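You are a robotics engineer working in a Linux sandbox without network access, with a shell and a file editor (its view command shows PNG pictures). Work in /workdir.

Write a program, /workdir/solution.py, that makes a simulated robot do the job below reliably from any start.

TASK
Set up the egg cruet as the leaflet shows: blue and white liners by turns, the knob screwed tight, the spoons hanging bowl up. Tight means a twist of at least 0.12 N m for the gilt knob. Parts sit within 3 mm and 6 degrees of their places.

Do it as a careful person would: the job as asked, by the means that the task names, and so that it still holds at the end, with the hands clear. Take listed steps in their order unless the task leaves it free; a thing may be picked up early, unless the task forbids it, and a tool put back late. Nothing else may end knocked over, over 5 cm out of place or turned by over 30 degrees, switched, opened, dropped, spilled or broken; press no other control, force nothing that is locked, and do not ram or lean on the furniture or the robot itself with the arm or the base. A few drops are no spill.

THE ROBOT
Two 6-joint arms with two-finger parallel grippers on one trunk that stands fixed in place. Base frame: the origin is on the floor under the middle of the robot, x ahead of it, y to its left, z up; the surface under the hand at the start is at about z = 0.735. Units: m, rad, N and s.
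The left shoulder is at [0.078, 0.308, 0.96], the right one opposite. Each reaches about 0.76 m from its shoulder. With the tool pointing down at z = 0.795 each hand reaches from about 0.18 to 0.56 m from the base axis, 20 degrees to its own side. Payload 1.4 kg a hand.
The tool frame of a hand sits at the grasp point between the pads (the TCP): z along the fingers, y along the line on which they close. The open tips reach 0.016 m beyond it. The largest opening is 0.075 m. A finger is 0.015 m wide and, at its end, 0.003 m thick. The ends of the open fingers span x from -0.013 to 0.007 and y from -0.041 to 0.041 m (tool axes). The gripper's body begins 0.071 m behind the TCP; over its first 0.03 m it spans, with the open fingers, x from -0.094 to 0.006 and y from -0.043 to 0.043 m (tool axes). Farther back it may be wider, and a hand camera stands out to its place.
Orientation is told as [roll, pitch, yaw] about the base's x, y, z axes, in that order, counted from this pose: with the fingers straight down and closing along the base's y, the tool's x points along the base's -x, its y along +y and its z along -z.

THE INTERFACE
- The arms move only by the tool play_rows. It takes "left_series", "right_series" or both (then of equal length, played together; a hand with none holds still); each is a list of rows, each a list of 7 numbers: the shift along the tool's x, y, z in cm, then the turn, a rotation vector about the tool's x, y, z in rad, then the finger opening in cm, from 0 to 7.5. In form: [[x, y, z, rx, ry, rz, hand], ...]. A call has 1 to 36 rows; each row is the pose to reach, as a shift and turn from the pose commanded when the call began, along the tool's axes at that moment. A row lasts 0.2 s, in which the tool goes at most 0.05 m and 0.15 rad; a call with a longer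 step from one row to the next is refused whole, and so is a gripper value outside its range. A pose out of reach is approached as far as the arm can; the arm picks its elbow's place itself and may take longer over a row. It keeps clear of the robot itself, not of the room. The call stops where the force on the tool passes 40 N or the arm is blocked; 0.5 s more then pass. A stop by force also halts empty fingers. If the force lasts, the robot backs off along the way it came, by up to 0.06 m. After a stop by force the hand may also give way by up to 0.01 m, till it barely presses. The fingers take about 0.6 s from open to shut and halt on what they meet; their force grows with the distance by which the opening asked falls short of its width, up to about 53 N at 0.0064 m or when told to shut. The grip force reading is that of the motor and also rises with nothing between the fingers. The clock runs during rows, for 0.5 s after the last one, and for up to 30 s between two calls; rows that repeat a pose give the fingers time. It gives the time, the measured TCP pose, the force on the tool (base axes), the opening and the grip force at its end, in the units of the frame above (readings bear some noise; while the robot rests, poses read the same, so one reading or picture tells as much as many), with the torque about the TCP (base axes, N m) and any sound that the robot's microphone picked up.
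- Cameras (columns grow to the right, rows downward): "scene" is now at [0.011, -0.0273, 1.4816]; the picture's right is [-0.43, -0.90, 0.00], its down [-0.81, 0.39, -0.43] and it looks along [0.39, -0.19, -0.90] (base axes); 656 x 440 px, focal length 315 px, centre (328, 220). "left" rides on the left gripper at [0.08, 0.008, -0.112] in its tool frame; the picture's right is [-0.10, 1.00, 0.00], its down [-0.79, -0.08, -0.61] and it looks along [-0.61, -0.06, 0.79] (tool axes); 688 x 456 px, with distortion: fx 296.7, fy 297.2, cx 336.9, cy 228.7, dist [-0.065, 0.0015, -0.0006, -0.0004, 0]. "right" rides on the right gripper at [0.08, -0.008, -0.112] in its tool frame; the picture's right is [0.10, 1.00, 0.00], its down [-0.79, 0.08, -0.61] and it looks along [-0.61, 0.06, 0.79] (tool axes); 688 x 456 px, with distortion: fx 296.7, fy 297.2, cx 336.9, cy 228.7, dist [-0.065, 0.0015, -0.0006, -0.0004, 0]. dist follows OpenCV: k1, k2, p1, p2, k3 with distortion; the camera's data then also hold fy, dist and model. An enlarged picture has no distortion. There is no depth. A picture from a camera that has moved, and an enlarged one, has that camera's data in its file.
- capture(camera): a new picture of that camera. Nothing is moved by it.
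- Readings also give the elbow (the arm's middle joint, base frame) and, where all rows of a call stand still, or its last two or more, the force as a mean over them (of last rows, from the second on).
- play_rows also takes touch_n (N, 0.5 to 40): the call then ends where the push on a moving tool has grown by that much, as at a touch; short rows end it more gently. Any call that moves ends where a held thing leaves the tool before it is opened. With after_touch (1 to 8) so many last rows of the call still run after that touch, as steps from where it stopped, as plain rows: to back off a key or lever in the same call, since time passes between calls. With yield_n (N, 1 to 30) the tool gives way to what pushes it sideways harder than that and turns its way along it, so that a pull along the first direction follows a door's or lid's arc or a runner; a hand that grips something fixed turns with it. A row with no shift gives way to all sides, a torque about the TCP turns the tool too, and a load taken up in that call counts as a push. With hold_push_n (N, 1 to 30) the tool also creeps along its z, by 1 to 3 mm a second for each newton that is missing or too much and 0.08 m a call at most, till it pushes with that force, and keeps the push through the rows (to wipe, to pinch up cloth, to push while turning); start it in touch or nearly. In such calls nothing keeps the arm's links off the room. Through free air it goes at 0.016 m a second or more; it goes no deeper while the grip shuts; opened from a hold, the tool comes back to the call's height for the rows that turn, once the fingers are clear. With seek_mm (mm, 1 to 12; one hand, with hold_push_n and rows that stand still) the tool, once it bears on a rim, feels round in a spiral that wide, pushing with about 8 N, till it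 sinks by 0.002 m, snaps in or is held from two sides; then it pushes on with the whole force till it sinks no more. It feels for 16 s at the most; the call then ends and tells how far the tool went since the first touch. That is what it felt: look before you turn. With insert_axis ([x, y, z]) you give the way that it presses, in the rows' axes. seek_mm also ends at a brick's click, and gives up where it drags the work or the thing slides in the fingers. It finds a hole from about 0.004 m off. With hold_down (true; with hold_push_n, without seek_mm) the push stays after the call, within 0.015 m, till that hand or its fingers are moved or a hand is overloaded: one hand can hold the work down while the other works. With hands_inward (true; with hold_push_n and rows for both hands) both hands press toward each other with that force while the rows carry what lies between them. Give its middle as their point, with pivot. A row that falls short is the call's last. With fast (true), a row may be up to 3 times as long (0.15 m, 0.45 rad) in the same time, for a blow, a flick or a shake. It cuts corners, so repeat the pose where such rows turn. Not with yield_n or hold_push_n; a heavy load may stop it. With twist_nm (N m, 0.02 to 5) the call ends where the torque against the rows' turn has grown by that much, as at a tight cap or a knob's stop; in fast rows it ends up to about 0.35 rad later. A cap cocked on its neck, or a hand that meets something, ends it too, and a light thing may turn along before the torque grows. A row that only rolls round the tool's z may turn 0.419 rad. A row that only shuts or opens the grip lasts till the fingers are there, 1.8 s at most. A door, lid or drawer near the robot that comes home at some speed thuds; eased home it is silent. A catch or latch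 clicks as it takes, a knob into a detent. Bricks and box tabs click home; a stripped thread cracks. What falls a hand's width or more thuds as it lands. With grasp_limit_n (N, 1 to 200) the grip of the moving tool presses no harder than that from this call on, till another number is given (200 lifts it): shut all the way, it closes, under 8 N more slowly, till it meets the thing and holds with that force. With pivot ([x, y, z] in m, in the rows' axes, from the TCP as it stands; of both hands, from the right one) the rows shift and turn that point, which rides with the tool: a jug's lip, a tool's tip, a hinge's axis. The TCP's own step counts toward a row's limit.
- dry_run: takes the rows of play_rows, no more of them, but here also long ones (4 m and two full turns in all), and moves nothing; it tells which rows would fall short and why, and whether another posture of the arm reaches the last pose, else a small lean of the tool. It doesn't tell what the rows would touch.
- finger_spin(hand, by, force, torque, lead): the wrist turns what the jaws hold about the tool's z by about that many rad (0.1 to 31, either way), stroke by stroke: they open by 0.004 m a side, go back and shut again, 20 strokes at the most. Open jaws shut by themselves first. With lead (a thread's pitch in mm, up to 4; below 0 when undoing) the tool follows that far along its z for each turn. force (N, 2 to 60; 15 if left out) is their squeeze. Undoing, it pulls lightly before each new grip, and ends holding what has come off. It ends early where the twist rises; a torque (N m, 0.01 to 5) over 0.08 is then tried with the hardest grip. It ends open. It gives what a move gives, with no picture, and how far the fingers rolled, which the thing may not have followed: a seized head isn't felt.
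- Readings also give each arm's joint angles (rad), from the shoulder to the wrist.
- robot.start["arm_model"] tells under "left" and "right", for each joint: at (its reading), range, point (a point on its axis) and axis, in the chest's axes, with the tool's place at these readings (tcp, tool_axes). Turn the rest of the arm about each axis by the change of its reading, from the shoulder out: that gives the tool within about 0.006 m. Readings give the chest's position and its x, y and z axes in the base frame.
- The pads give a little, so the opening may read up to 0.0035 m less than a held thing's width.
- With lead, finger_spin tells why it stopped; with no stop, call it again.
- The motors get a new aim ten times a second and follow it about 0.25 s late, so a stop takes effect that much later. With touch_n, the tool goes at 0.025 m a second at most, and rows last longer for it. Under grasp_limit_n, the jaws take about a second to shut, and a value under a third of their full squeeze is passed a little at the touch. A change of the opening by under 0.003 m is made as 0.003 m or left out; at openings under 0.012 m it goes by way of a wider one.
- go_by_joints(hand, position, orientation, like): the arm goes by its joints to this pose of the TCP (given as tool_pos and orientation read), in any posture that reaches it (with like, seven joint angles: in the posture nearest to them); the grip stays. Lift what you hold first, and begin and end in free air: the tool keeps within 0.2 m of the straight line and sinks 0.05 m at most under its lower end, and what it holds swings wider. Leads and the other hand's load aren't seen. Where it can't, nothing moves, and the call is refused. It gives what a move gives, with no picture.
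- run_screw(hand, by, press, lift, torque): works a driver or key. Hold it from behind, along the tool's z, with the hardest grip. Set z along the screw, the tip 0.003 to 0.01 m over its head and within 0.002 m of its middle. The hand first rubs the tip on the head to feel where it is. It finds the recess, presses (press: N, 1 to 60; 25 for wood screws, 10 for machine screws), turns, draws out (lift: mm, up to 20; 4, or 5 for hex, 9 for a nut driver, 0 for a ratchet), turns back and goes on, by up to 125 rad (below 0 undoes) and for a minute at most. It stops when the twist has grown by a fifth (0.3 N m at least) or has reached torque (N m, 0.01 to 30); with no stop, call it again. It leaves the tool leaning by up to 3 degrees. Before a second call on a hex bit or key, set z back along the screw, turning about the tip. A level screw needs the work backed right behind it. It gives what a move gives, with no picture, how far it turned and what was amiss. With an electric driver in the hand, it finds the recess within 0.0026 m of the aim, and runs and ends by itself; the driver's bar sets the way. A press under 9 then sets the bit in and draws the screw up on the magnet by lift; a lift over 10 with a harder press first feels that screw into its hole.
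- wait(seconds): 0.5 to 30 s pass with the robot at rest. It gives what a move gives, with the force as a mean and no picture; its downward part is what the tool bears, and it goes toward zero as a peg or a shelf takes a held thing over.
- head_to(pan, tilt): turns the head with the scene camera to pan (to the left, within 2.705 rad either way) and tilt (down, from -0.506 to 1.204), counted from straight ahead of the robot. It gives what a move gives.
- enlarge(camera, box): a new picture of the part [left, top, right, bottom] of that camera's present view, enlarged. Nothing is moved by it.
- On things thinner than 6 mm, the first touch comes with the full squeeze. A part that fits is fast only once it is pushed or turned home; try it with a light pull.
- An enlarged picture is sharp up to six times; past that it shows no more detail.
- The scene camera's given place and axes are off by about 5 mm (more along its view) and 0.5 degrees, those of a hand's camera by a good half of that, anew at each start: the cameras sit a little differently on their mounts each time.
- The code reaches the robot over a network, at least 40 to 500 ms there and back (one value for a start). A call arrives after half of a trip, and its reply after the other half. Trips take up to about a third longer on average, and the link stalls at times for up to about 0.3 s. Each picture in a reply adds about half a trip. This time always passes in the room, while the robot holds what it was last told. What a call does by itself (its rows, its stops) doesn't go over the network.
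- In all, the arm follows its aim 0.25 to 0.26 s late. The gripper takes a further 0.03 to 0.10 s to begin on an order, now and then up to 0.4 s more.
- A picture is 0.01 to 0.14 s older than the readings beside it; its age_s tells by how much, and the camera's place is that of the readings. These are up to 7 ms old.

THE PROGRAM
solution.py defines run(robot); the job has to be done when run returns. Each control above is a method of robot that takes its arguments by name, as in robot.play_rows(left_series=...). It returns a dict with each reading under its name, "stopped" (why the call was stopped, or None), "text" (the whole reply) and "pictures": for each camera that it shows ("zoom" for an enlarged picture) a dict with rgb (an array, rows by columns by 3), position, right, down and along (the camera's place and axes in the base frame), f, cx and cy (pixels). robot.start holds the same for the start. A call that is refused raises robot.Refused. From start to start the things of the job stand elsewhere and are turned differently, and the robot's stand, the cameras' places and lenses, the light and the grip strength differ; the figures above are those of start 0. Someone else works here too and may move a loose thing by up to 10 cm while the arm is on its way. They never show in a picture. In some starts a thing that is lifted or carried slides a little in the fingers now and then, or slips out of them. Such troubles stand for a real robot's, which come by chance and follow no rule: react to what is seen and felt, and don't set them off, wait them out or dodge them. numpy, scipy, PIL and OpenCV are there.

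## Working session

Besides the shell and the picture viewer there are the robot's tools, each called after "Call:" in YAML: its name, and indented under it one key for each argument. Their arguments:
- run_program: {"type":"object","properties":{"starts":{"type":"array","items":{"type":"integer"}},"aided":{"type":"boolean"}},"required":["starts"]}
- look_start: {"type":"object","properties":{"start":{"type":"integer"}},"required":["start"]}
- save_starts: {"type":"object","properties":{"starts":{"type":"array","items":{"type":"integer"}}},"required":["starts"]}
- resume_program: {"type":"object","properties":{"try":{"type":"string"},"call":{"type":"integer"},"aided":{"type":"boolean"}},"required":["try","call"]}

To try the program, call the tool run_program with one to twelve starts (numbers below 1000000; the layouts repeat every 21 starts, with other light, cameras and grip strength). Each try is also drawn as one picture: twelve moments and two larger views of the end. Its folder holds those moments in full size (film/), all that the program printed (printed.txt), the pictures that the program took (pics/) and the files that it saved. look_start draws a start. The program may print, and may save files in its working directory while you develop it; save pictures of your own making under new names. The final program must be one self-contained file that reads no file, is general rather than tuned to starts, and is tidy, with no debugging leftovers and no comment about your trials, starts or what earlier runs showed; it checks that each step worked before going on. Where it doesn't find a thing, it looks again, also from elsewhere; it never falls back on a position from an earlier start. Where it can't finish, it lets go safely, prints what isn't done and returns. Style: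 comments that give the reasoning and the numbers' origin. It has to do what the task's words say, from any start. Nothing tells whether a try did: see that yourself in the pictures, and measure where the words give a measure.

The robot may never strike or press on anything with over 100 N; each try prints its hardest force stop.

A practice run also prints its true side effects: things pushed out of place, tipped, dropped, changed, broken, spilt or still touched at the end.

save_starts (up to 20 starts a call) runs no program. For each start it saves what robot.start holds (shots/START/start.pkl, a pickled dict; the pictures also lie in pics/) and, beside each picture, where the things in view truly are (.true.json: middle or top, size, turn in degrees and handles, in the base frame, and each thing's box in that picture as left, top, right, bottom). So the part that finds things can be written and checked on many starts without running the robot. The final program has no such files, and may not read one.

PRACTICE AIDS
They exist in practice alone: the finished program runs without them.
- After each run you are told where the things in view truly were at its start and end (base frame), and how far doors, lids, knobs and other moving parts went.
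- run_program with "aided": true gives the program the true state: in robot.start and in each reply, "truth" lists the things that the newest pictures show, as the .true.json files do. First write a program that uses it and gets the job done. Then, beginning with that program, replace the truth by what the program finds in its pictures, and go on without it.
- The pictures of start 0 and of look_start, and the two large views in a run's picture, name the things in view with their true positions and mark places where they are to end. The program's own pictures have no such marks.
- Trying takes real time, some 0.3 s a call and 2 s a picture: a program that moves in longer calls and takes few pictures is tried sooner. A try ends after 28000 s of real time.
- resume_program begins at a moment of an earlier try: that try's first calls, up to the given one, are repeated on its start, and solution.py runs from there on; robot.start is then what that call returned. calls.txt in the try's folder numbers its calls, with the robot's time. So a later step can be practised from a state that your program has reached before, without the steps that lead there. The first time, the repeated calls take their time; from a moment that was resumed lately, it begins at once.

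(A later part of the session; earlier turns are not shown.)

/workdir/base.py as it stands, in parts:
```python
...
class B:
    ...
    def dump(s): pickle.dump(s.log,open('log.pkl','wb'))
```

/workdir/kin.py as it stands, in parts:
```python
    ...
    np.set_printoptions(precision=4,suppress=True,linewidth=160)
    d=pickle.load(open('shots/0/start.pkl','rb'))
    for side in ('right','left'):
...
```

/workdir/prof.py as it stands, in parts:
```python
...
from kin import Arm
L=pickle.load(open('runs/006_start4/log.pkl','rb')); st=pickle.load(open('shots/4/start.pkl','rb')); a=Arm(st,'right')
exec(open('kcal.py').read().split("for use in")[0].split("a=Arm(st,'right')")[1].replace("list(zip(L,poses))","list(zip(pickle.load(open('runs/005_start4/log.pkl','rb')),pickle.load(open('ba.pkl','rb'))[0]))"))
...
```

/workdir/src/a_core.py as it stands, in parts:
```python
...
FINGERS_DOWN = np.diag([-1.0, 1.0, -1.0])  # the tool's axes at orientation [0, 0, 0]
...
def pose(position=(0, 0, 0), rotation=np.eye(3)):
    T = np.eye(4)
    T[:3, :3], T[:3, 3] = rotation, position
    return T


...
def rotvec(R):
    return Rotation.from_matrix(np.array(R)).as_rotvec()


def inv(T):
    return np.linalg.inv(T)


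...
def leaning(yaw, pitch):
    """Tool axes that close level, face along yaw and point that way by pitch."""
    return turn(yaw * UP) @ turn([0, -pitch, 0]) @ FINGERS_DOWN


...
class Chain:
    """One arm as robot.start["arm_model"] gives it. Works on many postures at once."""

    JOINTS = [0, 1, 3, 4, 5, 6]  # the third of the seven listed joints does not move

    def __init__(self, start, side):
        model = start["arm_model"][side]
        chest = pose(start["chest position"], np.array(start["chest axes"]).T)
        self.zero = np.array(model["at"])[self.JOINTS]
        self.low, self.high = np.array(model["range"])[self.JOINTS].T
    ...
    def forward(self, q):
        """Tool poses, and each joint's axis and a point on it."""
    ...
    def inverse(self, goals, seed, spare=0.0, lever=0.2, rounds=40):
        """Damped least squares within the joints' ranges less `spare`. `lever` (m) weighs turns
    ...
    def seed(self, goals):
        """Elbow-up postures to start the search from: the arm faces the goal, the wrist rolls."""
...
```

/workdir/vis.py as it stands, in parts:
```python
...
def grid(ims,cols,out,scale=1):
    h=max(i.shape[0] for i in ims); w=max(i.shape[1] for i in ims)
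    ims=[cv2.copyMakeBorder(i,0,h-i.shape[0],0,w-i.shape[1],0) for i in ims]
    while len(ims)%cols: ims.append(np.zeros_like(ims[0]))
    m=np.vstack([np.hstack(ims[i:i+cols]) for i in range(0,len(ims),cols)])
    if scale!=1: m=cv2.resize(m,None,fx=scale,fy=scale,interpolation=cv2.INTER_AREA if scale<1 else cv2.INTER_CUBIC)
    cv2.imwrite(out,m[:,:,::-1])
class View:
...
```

View /workdir/pics/a.png

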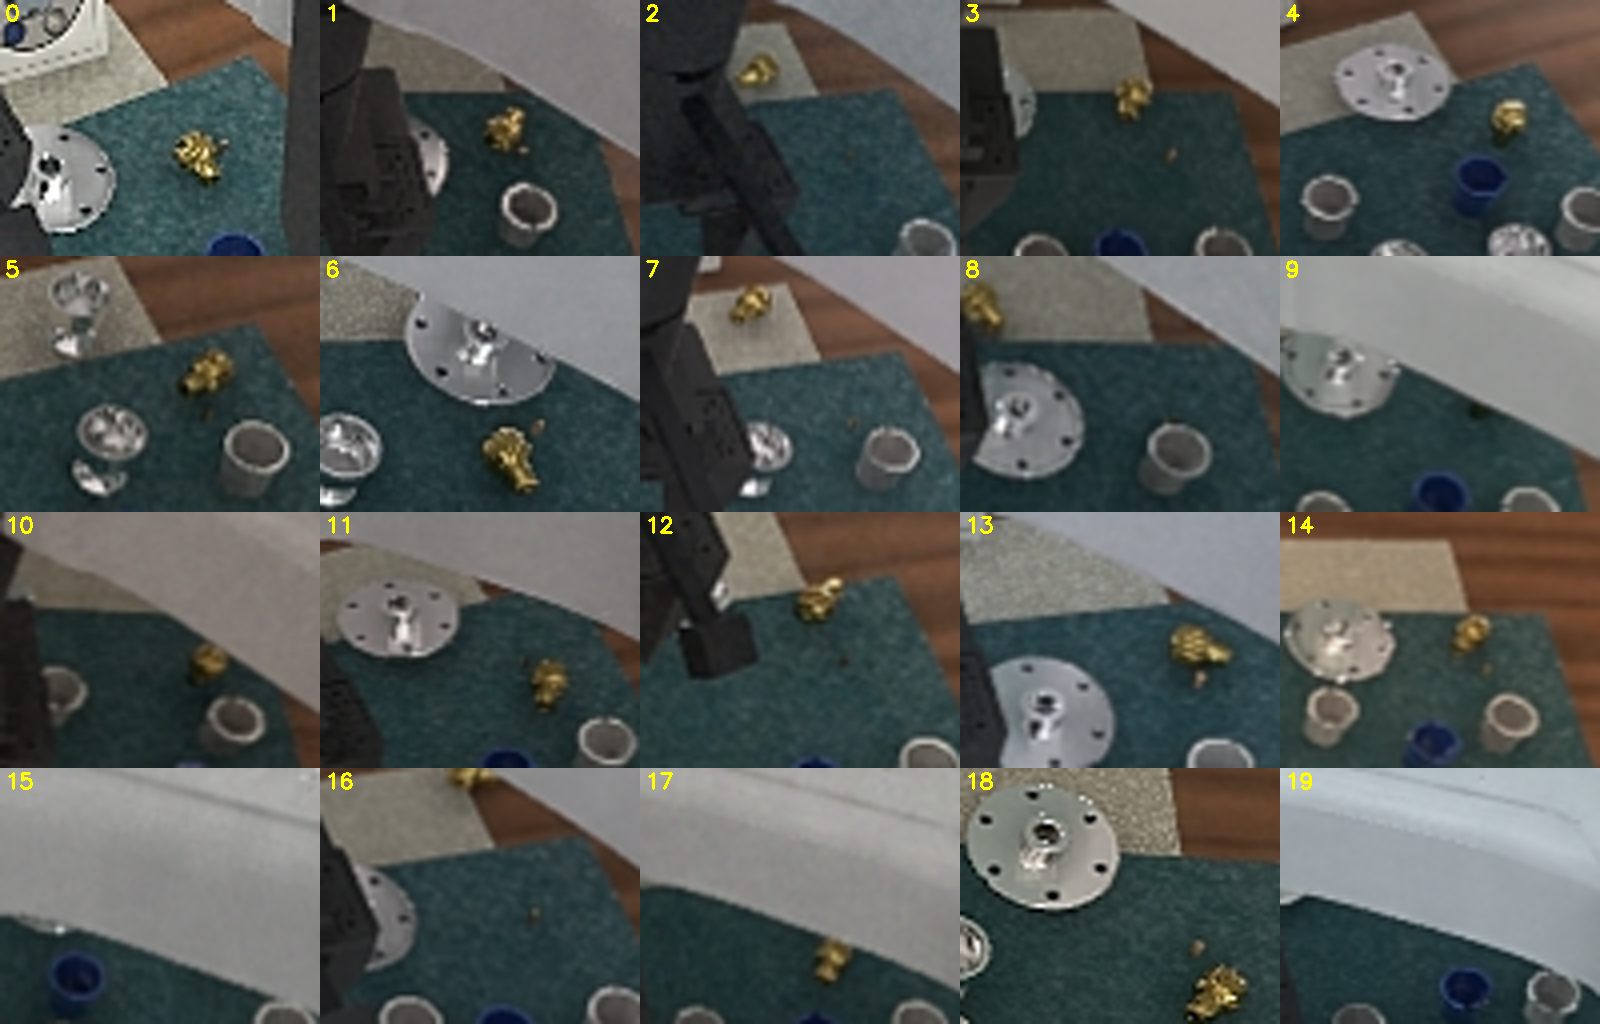

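```bash
cd /workdir; cat > t1.py <<'E'
from vis import *
L=pickle.load(open('runs/006_start4/log.pkl','rb'))
print(len(L),L[0].keys())
ims=[]
for i,l in enumerate(L):
    im=cv2.resize(l['pic']['rgb'],(344,228),interpolation=cv2.INTER_AREA); cv2.putText(im,str(i),(5,20),0,0.7,(255,255,0),2); ims.append(im)
grid(ims,5,'pics/a.png')
st=pickle.load(open('shots/0/start.pkl','rb')); print(st['arm_model']['right'])
E
python t1.py; ls runs/004_start4/pics | head -80 | tr '\n' ' '
```

```text
15 dict_keys(['tag', 'h', 'pic', 'read', 'cmd', 'truth'])
{'at': [0.31538, 0.28536, 0.0, 1.56172, 1.29608, 1.56591, 0.31573], 'range': [[-2.58309, 3.01942], [-1.53589, 2.05949], [0.0, 0.0], [0.03491, 3.05433], [-1.53589, 1.53589], [0.03491, 3.10669], [-2.05949, 2.05949]], 'point': [[0.06, -0.3, -0.0409], [0.079, -0.2938, 0.0], [0.079, -0.2938, 0.0], [0.1497, -0.2707, 0.2533], [0.3893, -0.1925, 0.2442], [0.4268, -0.1804, 0.1701], [0.3891, -0.1925, 0.1349]], 'axis': [[0.0, 0.0, 1.0], [-0.3101, 0.9507, 0.0], [0.0, 0.0, 0.0], [-0.3101, 0.9507, 0.0], [-0.3101, 0.9507, 0.0], [-0.9507, -0.3101, 0.0016], [-0.003, 0.0042, -1.0]], 'slides': [False, False, False, False, False, False, False], 'tcp': [0.3447, -0.1919, 0.004], 'tool_axes': [[-1.0, 0.0005, 0.003], [0.0005, 1.0, 0.0042], [-0.003, 0.0042, -1.0]]}
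000_left.json 000_left.png 000_right.json 000_right.png 000_scene.json 000_scene.png 002_right.json 002_right.png 003_zoom.json 003_zoom.png 004_zoom.json 004_zoom.png 005_zoom.json 005_zoom.png 007_right.json 007_right.png 008_zoom.json 008_zoom.png 009_zoom.json 009_zoom.png 012_right.json 012_right.png 013_zoom.json 013_zoom.png 014_zoom.json 014_zoom.png 019_right.json 019_right.png 020_zoom.json 020_zoom.png 
```

View /workdir/pics/a.png

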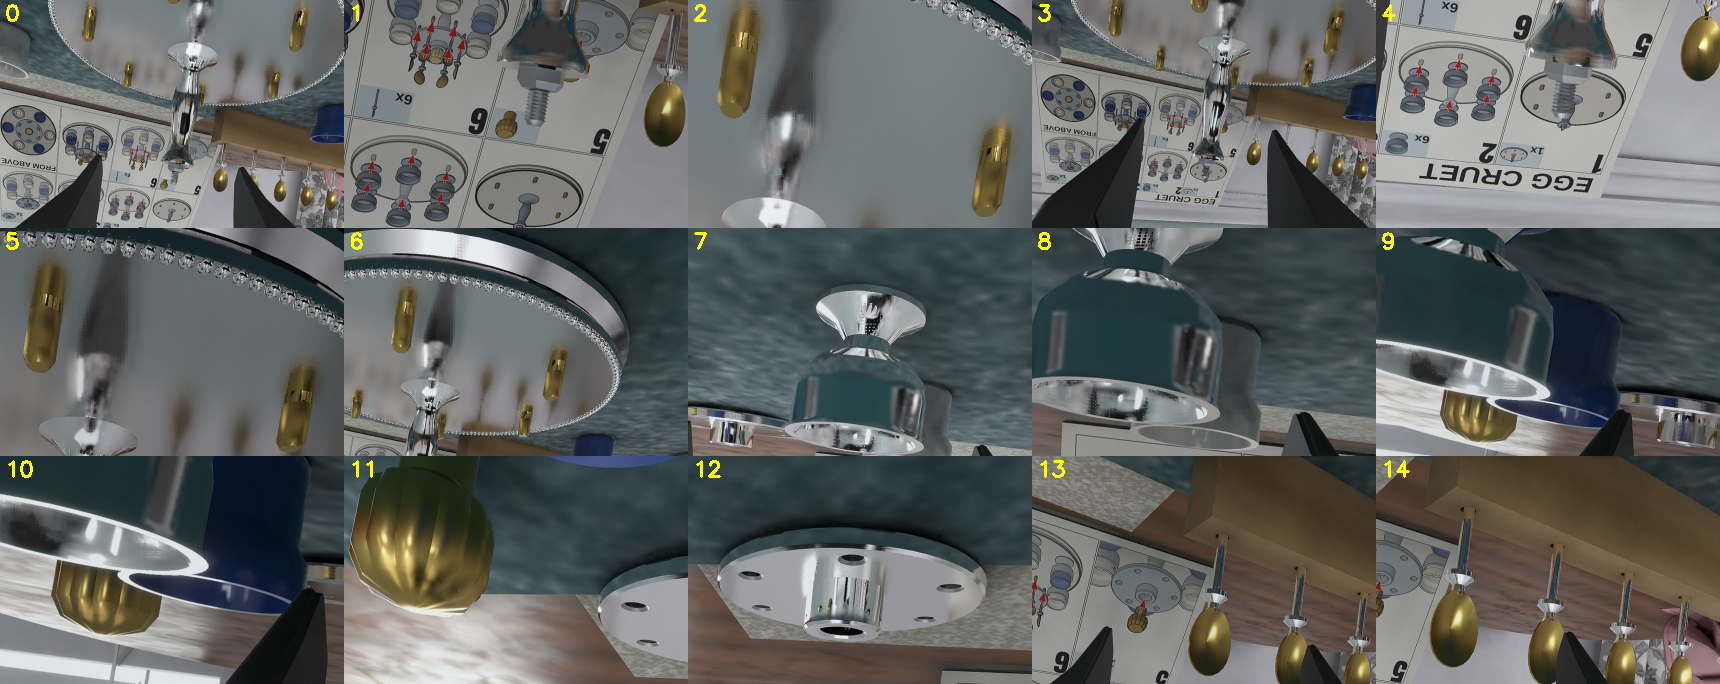

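```bash
cd /workdir; for d in runs/008_start*; do stat -c '%y %n' $d/log.pkl; done | sort; ls runs/008_start0 runs/008_start0/film | head -40; cat runs/008_start0/calls.txt; cat base.py | head -60; cat kcal.py | head -60
```

```text
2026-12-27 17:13:04.358101337 +0000 runs/008_start19/log.pkl
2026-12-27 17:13:06.603694126 +0000 runs/008_start2/log.pkl
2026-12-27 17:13:07.010512762 +0000 runs/008_start12/log.pkl
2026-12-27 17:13:07.567704809 +0000 runs/008_start14/log.pkl
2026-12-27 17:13:23.606102041 +0000 runs/008_start7/log.pkl
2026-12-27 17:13:27.245797406 +0000 runs/008_start0/log.pkl
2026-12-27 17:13:27.322102176 +0000 runs/008_start16/log.pkl
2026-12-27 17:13:27.579676516 +0000 runs/008_start17/log.pkl
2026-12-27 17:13:40.918746681 +0000 runs/008_start1/log.pkl
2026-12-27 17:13:44.154102792 +0000 runs/008_start5/log.pkl
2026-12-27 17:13:45.886878745 +0000 runs/008_start3/log.pkl
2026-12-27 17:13:47.217926175 +0000 runs/008_start11/log.pkl
runs/008_start0:
calls.txt
film
film.png
log.pkl
pics
printed.txt
solution.py

runs/008_start0/film:
00_0s.png
01_0s.png
02_5s.png
03_5s.png
04_5s.png
05_5s.png
06_7s.png
07_7s.png
08_7s.png
09_7s.png
10_8s.png
11_8s.png
1 5.4 s play_rows
2 6.9 s head_to
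3 7.1 s capture
4 7.3 s enlarge
5 7.6 s enlarge
6 7.8 s enlarge
7 8.1 s enlarge
import numpy as np, time, pickle, cv2
from scipy.spatial.transform import Rotation as Rot
np.set_printoptions(precision=4,suppress=True,linewidth=160)
R0=np.diag([-1.,1.,-1.])
def rv(v): return Rot.from_rotvec(v).as_matrix()
def lg(R): return Rot.from_matrix(R).as_rotvec()
def rpy2R(o): return Rot.from_euler('xyz',o).as_matrix()@R0
def ori(yaw,pitch,roll=0): return rpy2R(np.radians([roll,-pitch,yaw]))
class B:
    def __init__(s,robot):
        s.r=robot; s.last=robot.start; s.cmd={h:s.pose(h) for h in('left','right')}; s.g={'left':7.5,'right':7.5}
    def pose(s,h): return np.array(s.last[h+'_tool_pos']),rpy2R(s.last[h+'_orientation'])
    def move(s,h,p,R=None,g=None,step=0.03,hold=0,quiet=False,**kw):
        p0,Ra=s.cmd[h]; R=Ra if R is None else R; p=np.array(p,float)
        if g is not None: s.g[h]=g
        d=Ra.T@(p-p0); w=lg(Ra.T@R)
        n=int(max(1,np.ceil(np.linalg.norm(d)/step),np.ceil(np.linalg.norm(w)/0.12)))
        rows=[[*(d*100*k/n),*(w*k/n),s.g[h]] for k in range(1,n+1)]
        rows+=[rows[-1]]*hold
        t=time.time()
        s.last=s.r.play_rows(**{h+'_series':[[float(x) for x in r] for r in rows]},**kw)
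        s.cmd[h]=(p,R); pm,Rm=s.pose(h)
        if not quiet: print('move',h,p,'n',n,'err mm',(pm-p)*1000,'deg',np.degrees(lg(Rm@R.T)),'F',s.last[h+'_force'],'stop',s.last['stopped'],'t',s.last['time_s'],'wall %.1f'%(time.time()-t),list(s.last.get('pictures',{})))
        return s.last
    def zoom(s,h,P,size,cam=None):
        c=cam or s.r.capture(camera=h)['pictures'][h]
        d=np.array(P)-c['position']; z=d@c['along']; u=c['cx']+c['f']*(d@c['right'])/z; v=c['cy']+c['f']*(d@c['down'])/z
        w=c['f']*size/z/2; H,W=c['rgb'].shape[:2]
        b=[int(max(0,u-w*1.5)),int(max(0,v-w)),int(min(W,u+w*1.5)),int(min(H,v+w))]
        t=time.time(); r=s.r.enlarge(camera=h,box=b); print('zoom',b,'wall %.1f'%(time.time()-t)); return r
    def campose(s,h):
        if not hasattr(s,'mount'):
            s.mount={}
            for k in('left','right'):
                c=s.r.start['pictures'][k]; p=np.array(s.r.start[k+'_tool_pos']); R=rpy2R(s.r.start[k+'_orientation'])
                s.mount[k]=(R.T@(c['position']-p),R.T@np.c_[c['right'],c['down'],c['along']],c)
        p,R=s.pose(h); t,M,c=s.mount[h]; M=R@M
        return dict(c,position=p+R@t,right=M[:,0],down=M[:,1],along=M[:,2])
    def shot(s,h,P,size,tag=''):
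        r=s.zoom(h,P,size,s.campose(h))
        s.log=getattr(s,'log',[])+[dict(tag=tag,h=h,pic=r['pictures']['zoom'],read={k:v for k,v in s.last.items() if k not in('pictures','text')},cmd=s.cmd[h],truth=r.get('truth'))]
    def dump(s): pickle.dump(s.log,open('log.pkl','wb'))
from vis import *
from kin import Arm
L=pickle.load(open('runs/005_start4/log.pkl','rb')); poses,dims=pickle.load(open('ba.pkl','rb'))
st=pickle.load(open('shots/4/start.pkl','rb')); a=Arm(st,'right')
D=[]
for l,(R,t) in list(zip(L,poses))[2:]:
    rd=l['read']; q=np.array(rd['right_joint angles'])[a.idx]; p=np.array(rd['right_tool_pos']); Rt=rpy2R(rd['right_orientation'])
    pp,RR,P,A=a.fk(q,True); v=View(l['pic'])
    D.append(dict(q=q,p=p,R=Rt,P=P,A=A,Rc=v.R,tc=v.t,Ro=R,to=t,e=(pp-p,lg(RR@Rt.T))))
print('fk err',np.array([d['e'][0] for d in D]).std(0)*1000,np.array([d['e'][0] for d in D]).mean(0)*1000,np.degrees(np.array([d['e'][1] for d in D]).std(0)))
print('mount',np.array([d['R'].T@(d['tc']-d['p']) for d in D]).mean(0),np.array([d['R'].T@(d['tc']-d['p']) for d in D]).std(0))
def grav(d):
    P,A=d['P'],d['A']; m=[(1,(P[1]+P[2])/2,1.2),(2,(P[2]+P[3])/2,1.0),(3,P[4],0.45),(4,P[5],0.4),(5,d['p']+d['R']@[-0.04,0,-0.1],0.7)]
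    return np.array([sum(A[j]@np.cross(c-P[j],[0,0,-9.81*w]) for k,c,w in m if k>=j) for j in range(6)])
for d in D: d['g']=grav(d)
def resid(x,use):
    out=[]
    for d in D:
        dq=x[:6]+use[0]*x[18:24]*d['g']+use[1]*x[24:30]*np.tanh(d['g']/0.05)
        R=np.eye(3); t=np.zeros(3)
        for j in range(6):
            Ri=rv(d['A'][j]*dq[j]); t=t+R@(d['P'][j]-Ri@d['P'][j]); R=R@Ri
        Rc=R@d['Rc']@rv(x[6:9]); tc=R@(d['tc']+d['Rc']@x[9:12])+t
        Rw=Rc@d['Ro']; tw=Rc@d['to']*(1+x[16])+tc
        out.append(np.r_[(tw-[0.42,-0.207,0.76]-x[12:15])*1000,lg(Rw@rv([0,0,-np.pi/6-x[15]]))*200])
    return np.array(out)
sig=np.r_[[0.04]*6,[0.005]*3,[0.003]*3,[0.002,0.002,0.01],0.001,0.01,1,[0.01]*6,[0.02]*6]
for use in ((0,0),(1,0),(0,1),(1,1)):
    r=least_squares(lambda x:np.r_[resid(x,use).ravel()/0.5,x/sig],np.zeros(30)); x=r.x; E=resid(x,use)
    print(use,'rms',E.std(0)); print('  off deg',np.degrees(x[:6]),'cam',np.degrees(x[6:9]),x[9:12]*1000,'stand',x[12:15]*1000,'scale',x[16],'\n  flex deg/Nm',np.degrees(x[18:24]),'play',np.degrees(x[24:30]))
for d,e in zip(D,E): print(d['q'].round(2),d['g'].round(2),e.round(1))
```

```bash
cd /workdir; cat > src/z_collect.py <<'E'
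import pickle
def run(robot):
    st=robot.start; series={}
    def rows(T0,Ts): return [[float(x) for x in [*(inv(T0)@t)[:3,3]*100,*rotvec((inv(T0)@t)[:3,:3]),7.5]] for t in Ts]
    if st['time_s']==0 and abs(st['right_tool_pos'][0]-0.3445)<1e-3:
        T0=pose(st['right_tool_pos'],Rotation.from_euler('xyz',st['right_orientation']).as_matrix()@FINGERS_DOWN)
        for y in (-0.37,-0.2,0.0):
            for z in (0.775,0.86):
                Ts=[pose([x,y,z],leaning(0,0)) for x in (0.34,0.3,0.28,0.26,0.24,0.22,0.2,0.18)]
                r=robot.dry_run(right_series=rows(T0,Ts)); print(y,z,r['text'][:420].replace('\n',' '))
        print(r.keys())
    for side,s in (('left',1),('right',-1)):
        ch=Chain(st,side); q0=np.array(st[side+'_joint angles'])[ch.JOINTS]
        G=pose([0.12,s*0.53,0.97],leaning(s*1.3,0.1)); q1,e=ch.inverse(G,ch.seed(G))
        T=ch.forward(q0+np.linspace(0,1,25)[:,None]*(q1[0]-q0))[0]
        series[side+'_series']=rows(T[0],T[1:])
    r=robot.play_rows(**series)
    r=robot.head_to(pan=0.0,tilt=1.05)
    r=robot.capture(camera='scene'); c=r['pictures']['scene']; log=[dict(pic=c,truth=r.get('truth'))]
    def box(P):
        d=np.array(P)-c['position']; z=d@c['along']; u=c['cx']+c['f']*(d@c['right'])/z; v=c['cy']+c['f']*(d@c['down'])/z
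        return [int(max(0,u.min())),int(max(0,v.min())),int(min(656,u.max())),int(min(440,v.max()))]
    sp=min([t['centre'] for t in r['truth'] if t['name']=='egg spoon'],key=lambda c:c[1])
    for dx,dy in ((0.07,-0.39),(-0.129,-0.11),(-0.05,0.13)):
        P=np.array([sp[0]+dx,sp[1]+dy,0.76])
        r=robot.enlarge(camera='scene',box=box([P+[a*0.11,b*0.14,0] for a in(-1,1) for b in(-1,1)])); log.append(dict(pic=r['pictures']['zoom'],truth=r.get('truth')))
    pickle.dump(log,open('log.pkl','wb'))
E
cat src/a_core.py src/z_collect.py > solution.py
```

```text
(no output)
```

Call:
run_program:
  starts: [0,13,16,8]
  aided: true

```text
start 0: the program ran to its end; ended at 9 s after 12 calls; force stops 0; side effects: none; picture: runs/009_start0/film.png
truly, at the start (base frame, m): silver egg cup middle [0.579, 0.005, 0.756], turned 98.0 degrees; blue china liner middle [0.391, -0.053, 0.76], turned -50.0 degrees; silver egg cup middle [0.221, -0.368, 0.76], turned 91.0 degrees; white china liner middle [0.439, 0.046, 0.76], turned 31.0 degrees; silver egg cup middle [0.292, 0.008, 0.764], turned 151.0 degrees; blue china liner middle [0.413, 0.122, 0.76], turned -49.0 degrees; silver egg cup middle [0.316, -0.451, 0.764], turned 89.0 degrees; white china liner middle [0.31, -0.351, 0.76], turned -82.0 degrees; silver egg cup middle [0.277, 0.1, 0.764], turned -38.0 degrees; blue china liner middle [0.38, -0.465, 0.76], turned -89.0 degrees; silver egg cup middle [0.25, -0.496, 0.764], turned -165.0 degrees; white china liner middle [0.375, -0.537, 0.76], turned -90.0 degrees; spoon ring middle [0.516, -0.397, 0.752], turned -136.0 degrees; egg spoon middle [0.499, -0.093, 0.798], turned -90.0 degrees; egg spoon middle [0.499, -0.043, 0.798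], turned -90.0 degrees; egg spoon middle [0.499, 0.007, 0.798], turned -90.0 degrees
truly, at the end (base frame, m): silver egg cup middle [0.579, 0.005, 0.756], turned 98.0 degrees; blue china liner middle [0.391, -0.053, 0.76], turned -50.0 degrees; silver egg cup middle [0.221, -0.368, 0.76], turned 91.0 degrees; white china liner middle [0.439, 0.046, 0.76], turned 31.0 degrees; silver egg cup middle [0.292, 0.008, 0.764], turned 151.0 degrees; blue china liner middle [0.413, 0.122, 0.76], turned -49.0 degrees; silver egg cup middle [0.316, -0.451, 0.764], turned 89.0 degrees; white china liner middle [0.31, -0.351, 0.76], turned -82.0 degrees; silver egg cup middle [0.277, 0.1, 0.764], turned -38.0 degrees; blue china liner middle [0.38, -0.465, 0.76], turned -89.0 degrees; silver egg cup middle [0.25, -0.496, 0.764], turned -165.0 degrees; white china liner middle [0.375, -0.537, 0.76], turned -90.0 degrees; spoon ring middle [0.516, -0.397, 0.752], turned -136.0 degrees; egg spoon middle [0.499, -0.093, 0.798], turned -90.0 degrees; egg spoon middle [0.499, -0.043, 0.798], turned -90.0 degrees; egg spoon middle [0.499, 0.007, 0.798], turned -90.0 degrees
-0.37 0.775 right hand would fall short: row 8 (row 8: the arm would meet the robot's body; short by 0.005 m and 0.0 rad; no clear posture reaches the last pose from here; it does with the tool turned by [-0.192, 0.192, 0.0] rad about the base axes)
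-0.37 0.86 every row is in reach
-0.2 0.775 every row is in reach
-0.2 0.86 every row is in reach
0.0 0.775 every row is in reach
0.0 0.86 every row is in reach
dict_keys(['stopped', 'text', 'every row is in reach', 'truth', 'pictures'])

start 13: the program ran to its end; ended at 10 s after 6 calls; force stops 0; side effects: none; picture: runs/009_start13/film.png
truly, at the start (base frame, m): silver egg cup middle [0.633, 0.151, 0.756], turned 7.0 degrees; blue china liner middle [0.313, 0.141, 0.76], turned -87.0 degrees; silver egg cup middle [0.376, -0.39, 0.764], turned 145.0 degrees; white china liner middle [0.433, 0.218, 0.76], turned -55.0 degrees; silver egg cup middle [0.497, 0.302, 0.764], turned 8.0 degrees; blue china liner middle [0.402, 0.337, 0.76], turned 93.0 degrees; silver egg cup middle [0.292, -0.286, 0.764], turned 164.0 degrees; white china liner middle [0.398, -0.213, 0.76], turned -177.0 degrees; silver egg cup middle [0.295, 0.209, 0.764], turned 123.0 degrees; blue china liner middle [0.425, -0.305, 0.76], turned -90.0 degrees; silver egg cup middle [0.291, -0.377, 0.764], turned -2.0 degrees; white china liner middle [0.447, -0.359, 0.76], turned -2.0 degrees; spoon ring middle [0.52, -0.263, 0.752], turned -89.0 degrees; egg spoon middle [0.549, 0.057, 0.798], turned -90.0 degrees; egg spoon middle [0.549, 0.107, 0.798], turned -90.0 degrees; egg spoon middle [0.549, 0.157, 0.798], turned -90.0 degrees
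truly, at the end (base frame, m): silver egg cup middle [0.633, 0.151, 0.756], turned 7.0 degrees; blue china liner middle [0.313, 0.141, 0.76], turned -87.0 degrees; silver egg cup middle [0.376, -0.39, 0.764], turned 145.0 degrees; white china liner middle [0.433, 0.218, 0.76], turned -55.0 degrees; silver egg cup middle [0.497, 0.302, 0.764], turned 8.0 degrees; blue china liner middle [0.402, 0.337, 0.76], turned 93.0 degrees; silver egg cup middle [0.292, -0.286, 0.764], turned 164.0 degrees; white china liner middle [0.398, -0.213, 0.76], turned -177.0 degrees; silver egg cup middle [0.295, 0.209, 0.764], turned 123.0 degrees; blue china liner middle [0.425, -0.305, 0.76], turned -90.0 degrees; silver egg cup middle [0.291, -0.377, 0.764], turned -2.0 degrees; white china liner middle [0.447, -0.359, 0.76], turned -2.0 degrees; spoon ring middle [0.52, -0.263, 0.752], turned -89.0 degrees; egg spoon middle [0.549, 0.057, 0.798], turned -90.0 degrees; egg spoon middle [0.549, 0.107, 0.798], turned -90.0 degrees; egg spoon middle [0.549, 0.157, 0.798], turned -90.0 degrees

start 16: the program ran to its end; ended at 10 s after 6 calls; force stops 0; side effects: none; picture: runs/009_start16/film.png
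truly, at the start (base frame, m): silver egg cup middle [0.309, 0.005, 0.764], turned -121.0 degrees; blue china liner middle [0.443, -0.004, 0.76], turned 136.0 degrees; silver egg cup middle [0.308, -0.323, 0.764], turned 107.0 degrees; white china liner middle [0.478, 0.12, 0.76], turned -147.0 degrees; silver egg cup middle [0.376, 0.182, 0.764], turned -154.0 degrees; blue china liner middle [0.471, 0.215, 0.76], turned 18.0 degrees; silver egg cup middle [0.271, -0.398, 0.76], turned 114.0 degrees; white china liner middle [0.445, -0.344, 0.76], turned 86.0 degrees; silver egg cup middle [0.63, 0.241, 0.756], turned 29.0 degrees; blue china liner middle [0.425, -0.405, 0.76], turned -90.0 degrees; silver egg cup middle [0.324, -0.466, 0.764], turned -169.0 degrees; white china liner middle [0.425, -0.487, 0.76], turned -90.0 degrees; spoon ring middle [0.563, -0.344, 0.752], turned 104.0 degrees; egg spoon middle [0.549, -0.043, 0.798], turned -90.0 degrees; egg spoon middle [0.549, 0.007, 0.798], turned -90.0 degrees; egg spoon middle [0.549, 0.057, 0.798], turned -90.0 degrees
truly, at the end (base frame, m): silver egg cup middle [0.309, 0.005, 0.764], turned -121.0 degrees; blue china liner middle [0.443, -0.004, 0.76], turned 136.0 degrees; silver egg cup middle [0.308, -0.323, 0.764], turned 107.0 degrees; white china liner middle [0.478, 0.12, 0.76], turned -147.0 degrees; silver egg cup middle [0.376, 0.182, 0.764], turned -154.0 degrees; blue china liner middle [0.471, 0.215, 0.76], turned 18.0 degrees; silver egg cup middle [0.271, -0.398, 0.76], turned 114.0 degrees; white china liner middle [0.445, -0.344, 0.76], turned 86.0 degrees; silver egg cup middle [0.63, 0.241, 0.756], turned 29.0 degrees; blue china liner middle [0.425, -0.405, 0.76], turned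 -90.0 degrees; silver egg cup middle [0.324, -0.466, 0.764], turned -169.0 degrees; white china liner middle [0.425, -0.487, 0.76], turned -90.0 degrees; spoon ring middle [0.563, -0.344, 0.752], turned 104.0 degrees; egg spoon middle [0.549, -0.043, 0.798], turned -90.0 degrees; egg spoon middle [0.549, 0.007, 0.798], turned -90.0 degrees; egg spoon middle [0.549, 0.057, 0.798], turned -90.0 degrees

start 8: the program ran to its end; ended at 9 s after 6 calls; force stops 0; side effects: none; picture: runs/009_start8/film.png
truly, at the start (base frame, m): silver egg cup middle [0.312, 0.132, 0.764], turned 90.0 degrees; blue china liner middle [0.378, 0.136, 0.76], turned -22.0 degrees; silver egg cup middle [0.547, -0.147, 0.764], turned -65.0 degrees; white china liner middle [0.435, 0.214, 0.76], turned -168.0 degrees; silver egg cup middle [0.298, 0.212, 0.764], turned 53.0 degrees; blue china liner middle [0.364, 0.317, 0.76], turned 25.0 degrees; silver egg cup middle [0.256, -0.31, 0.764], turned 71.0 degrees; white china liner middle [0.364, -0.228, 0.76], turned -6.0 degrees; silver egg cup middle [0.284, 0.336, 0.764], turned 117.0 degrees; blue china liner middle [0.34, -0.292, 0.76], turned 60.0 degrees; silver egg cup middle [0.348, -0.373, 0.764], turned 151.0 degrees; white china liner middle [0.442, -0.364, 0.76], turned -84.0 degrees; spoon ring middle [0.485, -0.263, 0.752], turned -90.0 degrees; egg spoon middle [0.499, 0.057, 0.798], turned -90.0 degrees; egg spoon middle [0.499, 0.107, 0.798], turned -90.0 degrees; egg spoon middle [0.499, 0.157, 0.798], turned -90.0 degrees
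truly, at the end (base frame, m): silver egg cup middle [0.312, 0.132, 0.764], turned 90.0 degrees; blue china liner middle [0.378, 0.136, 0.76], turned -22.0 degrees; silver egg cup middle [0.547, -0.147, 0.764], turned -65.0 degrees; white china liner middle [0.435, 0.214, 0.76], turned -168.0 degrees; silver egg cup middle [0.298, 0.212, 0.764], turned 53.0 degrees; blue china liner middle [0.364, 0.317, 0.76], turned 25.0 degrees; silver egg cup middle [0.256, -0.31, 0.764], turned 71.0 degrees; white china liner middle [0.364, -0.228, 0.76], turned -6.0 degrees; silver egg cup middle [0.284, 0.336, 0.764], turned 117.0 degrees; blue china liner middle [0.34, -0.292, 0.76], turned 60.0 degrees; silver egg cup middle [0.348, -0.373, 0.764], turned 151.0 degrees; white china liner middle [0.442, -0.364, 0.76], turned -84.0 degrees; spoon ring middle [0.485, -0.263, 0.752], turned -90.0 degrees; egg spoon middle [0.499, 0.057, 0.798], turned -90.0 degrees; egg spoon middle [0.499, 0.107, 0.798], turned -90.0 degrees; egg spoon middle [0.499, 0.157, 0.798], turned -90.0 degrees
```

```bash
cd /workdir; cat > t1.py <<'E'
from vis import *
ims=[]
for s in (13,16):
    L=pickle.load(open(f'runs/009_start{s}/log.pkl','rb'))
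    v=View(L[1]['pic']); print(v.f)
    m=(v.ch['gold']>0.25).astype(np.uint8); m=cv2.morphologyEx(m,cv2.MORPH_OPEN,np.ones((7,7))); n,lab,st,ce=cv2.connectedComponentsWithStats(m); 
    g=np.where((v.rgb[...,1]>0.72*v.rgb[...,0])&(m>0)); c=(np.median(g[1]),np.median(g[0]))
    d=np.r_[(np.array(c)-v.c+0.5)/v.f,1]@v.R.T; P=v.t+d*(0.75-v.t[2])/d[2]; z=((P-v.t)@v.R)[2]; print(P,'mm/px',z/v.f*1000)
    im=cv2.getRectSubPix(v.rgb,(120,90),(float(c[0]),float(c[1]))); ims.append(cv2.resize(im,None,fx=6,fy=6,interpolation=cv2.INTER_CUBIC))
ims.append(L[2]['pic']['rgb']); ims.append(L[3]['pic']['rgb'])
grid(ims,2,'pics/a.png')
E
python t1.py
```

```text
1894.5
[ 0.5567 -0.3975  0.75  ] mm/px 0.4776500714313412
1835.3
[ 0.69   -0.4767  0.75  ] mm/px 0.5290795295685469
```

View /workdir/pics/a.png

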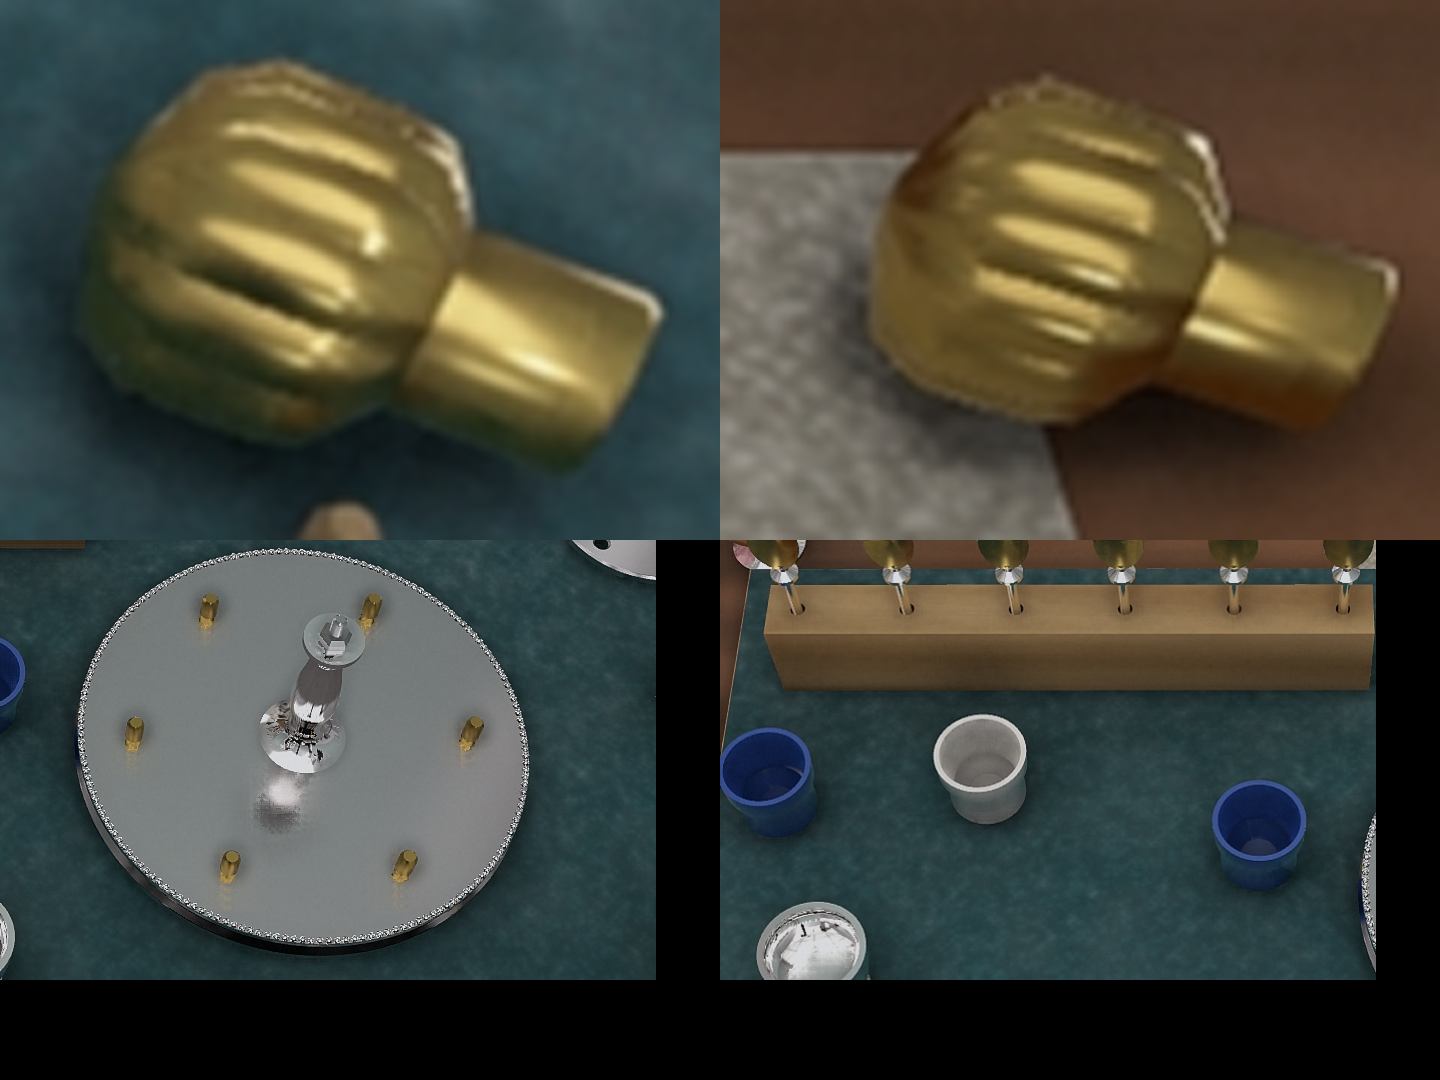

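```bash
cd /workdir; df -h . | tail -1; cat > t1.py <<'E'
from vis import *
L=pickle.load(open('runs/008_start0/log.pkl','rb'))
for l in L: print({k:v for k,v in l['pic'].items() if k!='rgb'}, l['pic']['rgb'].mean())
L=pickle.load(open('runs/007_start4/log.pkl','rb'))
ims=[L[i]['pic']['rgb'] for i in (7,8)]
for i in (7,8): print({k:v for k,v in L[i]['pic'].items() if k!='rgb'}, L[i]['read']['right_grip_width'])
import glob
for side in ('left','right'):
    A=np.array([cv2.imread(glob.glob(f'shots/{s}/pics/*_{side}.png')[0])[:,:,::-1] for s in range(20)])
    ims.append(np.clip(np.median(A,0)*1.6,0,255).astype(np.uint8))
grid(ims,2,'pics/a.png')
for s in range(0,20,4):
    st=pickle.load(open(f'shots/{s}/start.pkl','rb')); print({k:v for k,v in st['pictures']['right'].items() if k in('f','fy','cx','cy','dist','model')}, st['pictures']['right']['rgb'].shape, {k:v for k,v in st['pictures']['scene'].items() if k in('f','fy','cx','cy','dist','model')},st['pictures']['scene']['rgb'].shape)
E
python t1.py
```

```text
/dev/vda        252G  1.8G   80G   3% /
{'position': array([ 0.0223, -0.0001,  1.4863]), 'right': array([-0.0007, -1.    ,  0.    ]), 'down': array([-0.8673,  0.0006, -0.4978]), 'along': array([ 0.4978, -0.0003, -0.8673]), 'f': 315.2, 'cx': 328.0, 'cy': 220.0, 'age_s': 0.04} 115.58975194013304
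{'position': array([ 0.0223, -0.0001,  1.4863]), 'right': array([-0.0007, -1.    ,  0.    ]), 'down': array([-0.8673,  0.0006, -0.4978]), 'along': array([ 0.4978, -0.0003, -0.8673]), 'f': 425.4, 'cx': 287.5, 'cy': 216.0, 'age_s': 0.034} 103.58837421470805
{'position': array([ 0.0223, -0.0001,  1.4863]), 'right': array([-0.0007, -1.    ,  0.    ]), 'down': array([-0.8673,  0.0006, -0.4978]), 'along': array([ 0.4978, -0.0003, -0.8673]), 'f': 753.7, 'cx': -16.3, 'cy': 212.8, 'age_s': 0.051} 105.40785291943828
{'position': array([ 0.0223, -0.0001,  1.4863]), 'right': array([-0.0007, -1.    ,  0.    ]), 'down': array([-0.8673,  0.0006, -0.4978]), 'along': array([ 0.4978, -0.0003, -0.8673]), 'f': 753.7, 'cx': 250.3, 'cy': 212.8, 'age_s': 0.045} 104.5698794345898
{'position': array([ 0.0223, -0.0001,  1.4863]), 'right': array([-0.0007, -1.    ,  0.    ]), 'down': array([-0.8673,  0.0006, -0.4978]), 'along': array([ 0.4978, -0.0003, -0.8673]), 'f': 757.8, 'cx': 542.0, 'cy': 211.6, 'age_s': 0.029} 106.08575157058388
{'position': array([ 0.3465, -0.242 ,  1.0251]), 'right': array([-0.3535,  0.9352, -0.0176]), 'down': array([0.6211, 0.2487, 0.7432]), 'along': array([ 0.6995,  0.2518, -0.6689]), 'f': 805.1, 'cx': 350.5, 'cy': 166.4, 'age_s': 0.095} 0.0751
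{'position': array([ 0.3465, -0.2425,  1.0263]), 'right': array([-0.3552,  0.9347, -0.0144]), 'down': array([0.6247, 0.2489, 0.7401]), 'along': array([ 0.6953,  0.2539, -0.6724]), 'f': 805.1, 'cx': 350.5, 'cy': 166.4, 'age_s': 0.12} 0.0449
{'f': 296.7, 'cx': 336.9, 'cy': 228.7, 'fy': 297.2, 'dist': array([-0.065 ,  0.0015, -0.0006, -0.0004,  0.    ]), 'model': 'radial'} (456, 688, 3) {'f': 315.2, 'cx': 328.0, 'cy': 220.0} (440, 656, 3)
{'f': 296.7, 'cx': 336.9, 'cy': 228.7, 'fy': 297.2, 'dist': array([-0.065 ,  0.0015, -0.0006, -0.0004,  0.    ]), 'model': 'radial'} (456, 688, 3) {'f': 280.7, 'cx': 328.0, 'cy': 220.0} (440, 656, 3)
{'f': 296.7, 'cx': 336.9, 'cy': 228.7, 'fy': 297.2, 'dist': array([-0.065 ,  0.0015, -0.0006, -0.0004,  0.    ]), 'model': 'radial'} (456, 688, 3) {'f': 293.0, 'cx': 328.0, 'cy': 220.0} (440, 656, 3)
{'f': 296.7, 'cx': 336.9, 'cy': 228.7, 'fy': 297.2, 'dist': array([-0.065 ,  0.0015, -0.0006, -0.0004,  0.    ]), 'model': 'radial'} (456, 688, 3) {'f': 287.6, 'cx': 328.0, 'cy': 220.0} (440, 656, 3)
{'f': 296.7, 'cx': 336.9, 'cy': 228.7, 'fy': 297.2, 'dist': array([-0.065 ,  0.0015, -0.0006, -0.0004,  0.    ]), 'model': 'radial'} (456, 688, 3) {'f': 316.1, 'cx': 328.0, 'cy': 220.0} (440, 656, 3)
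```

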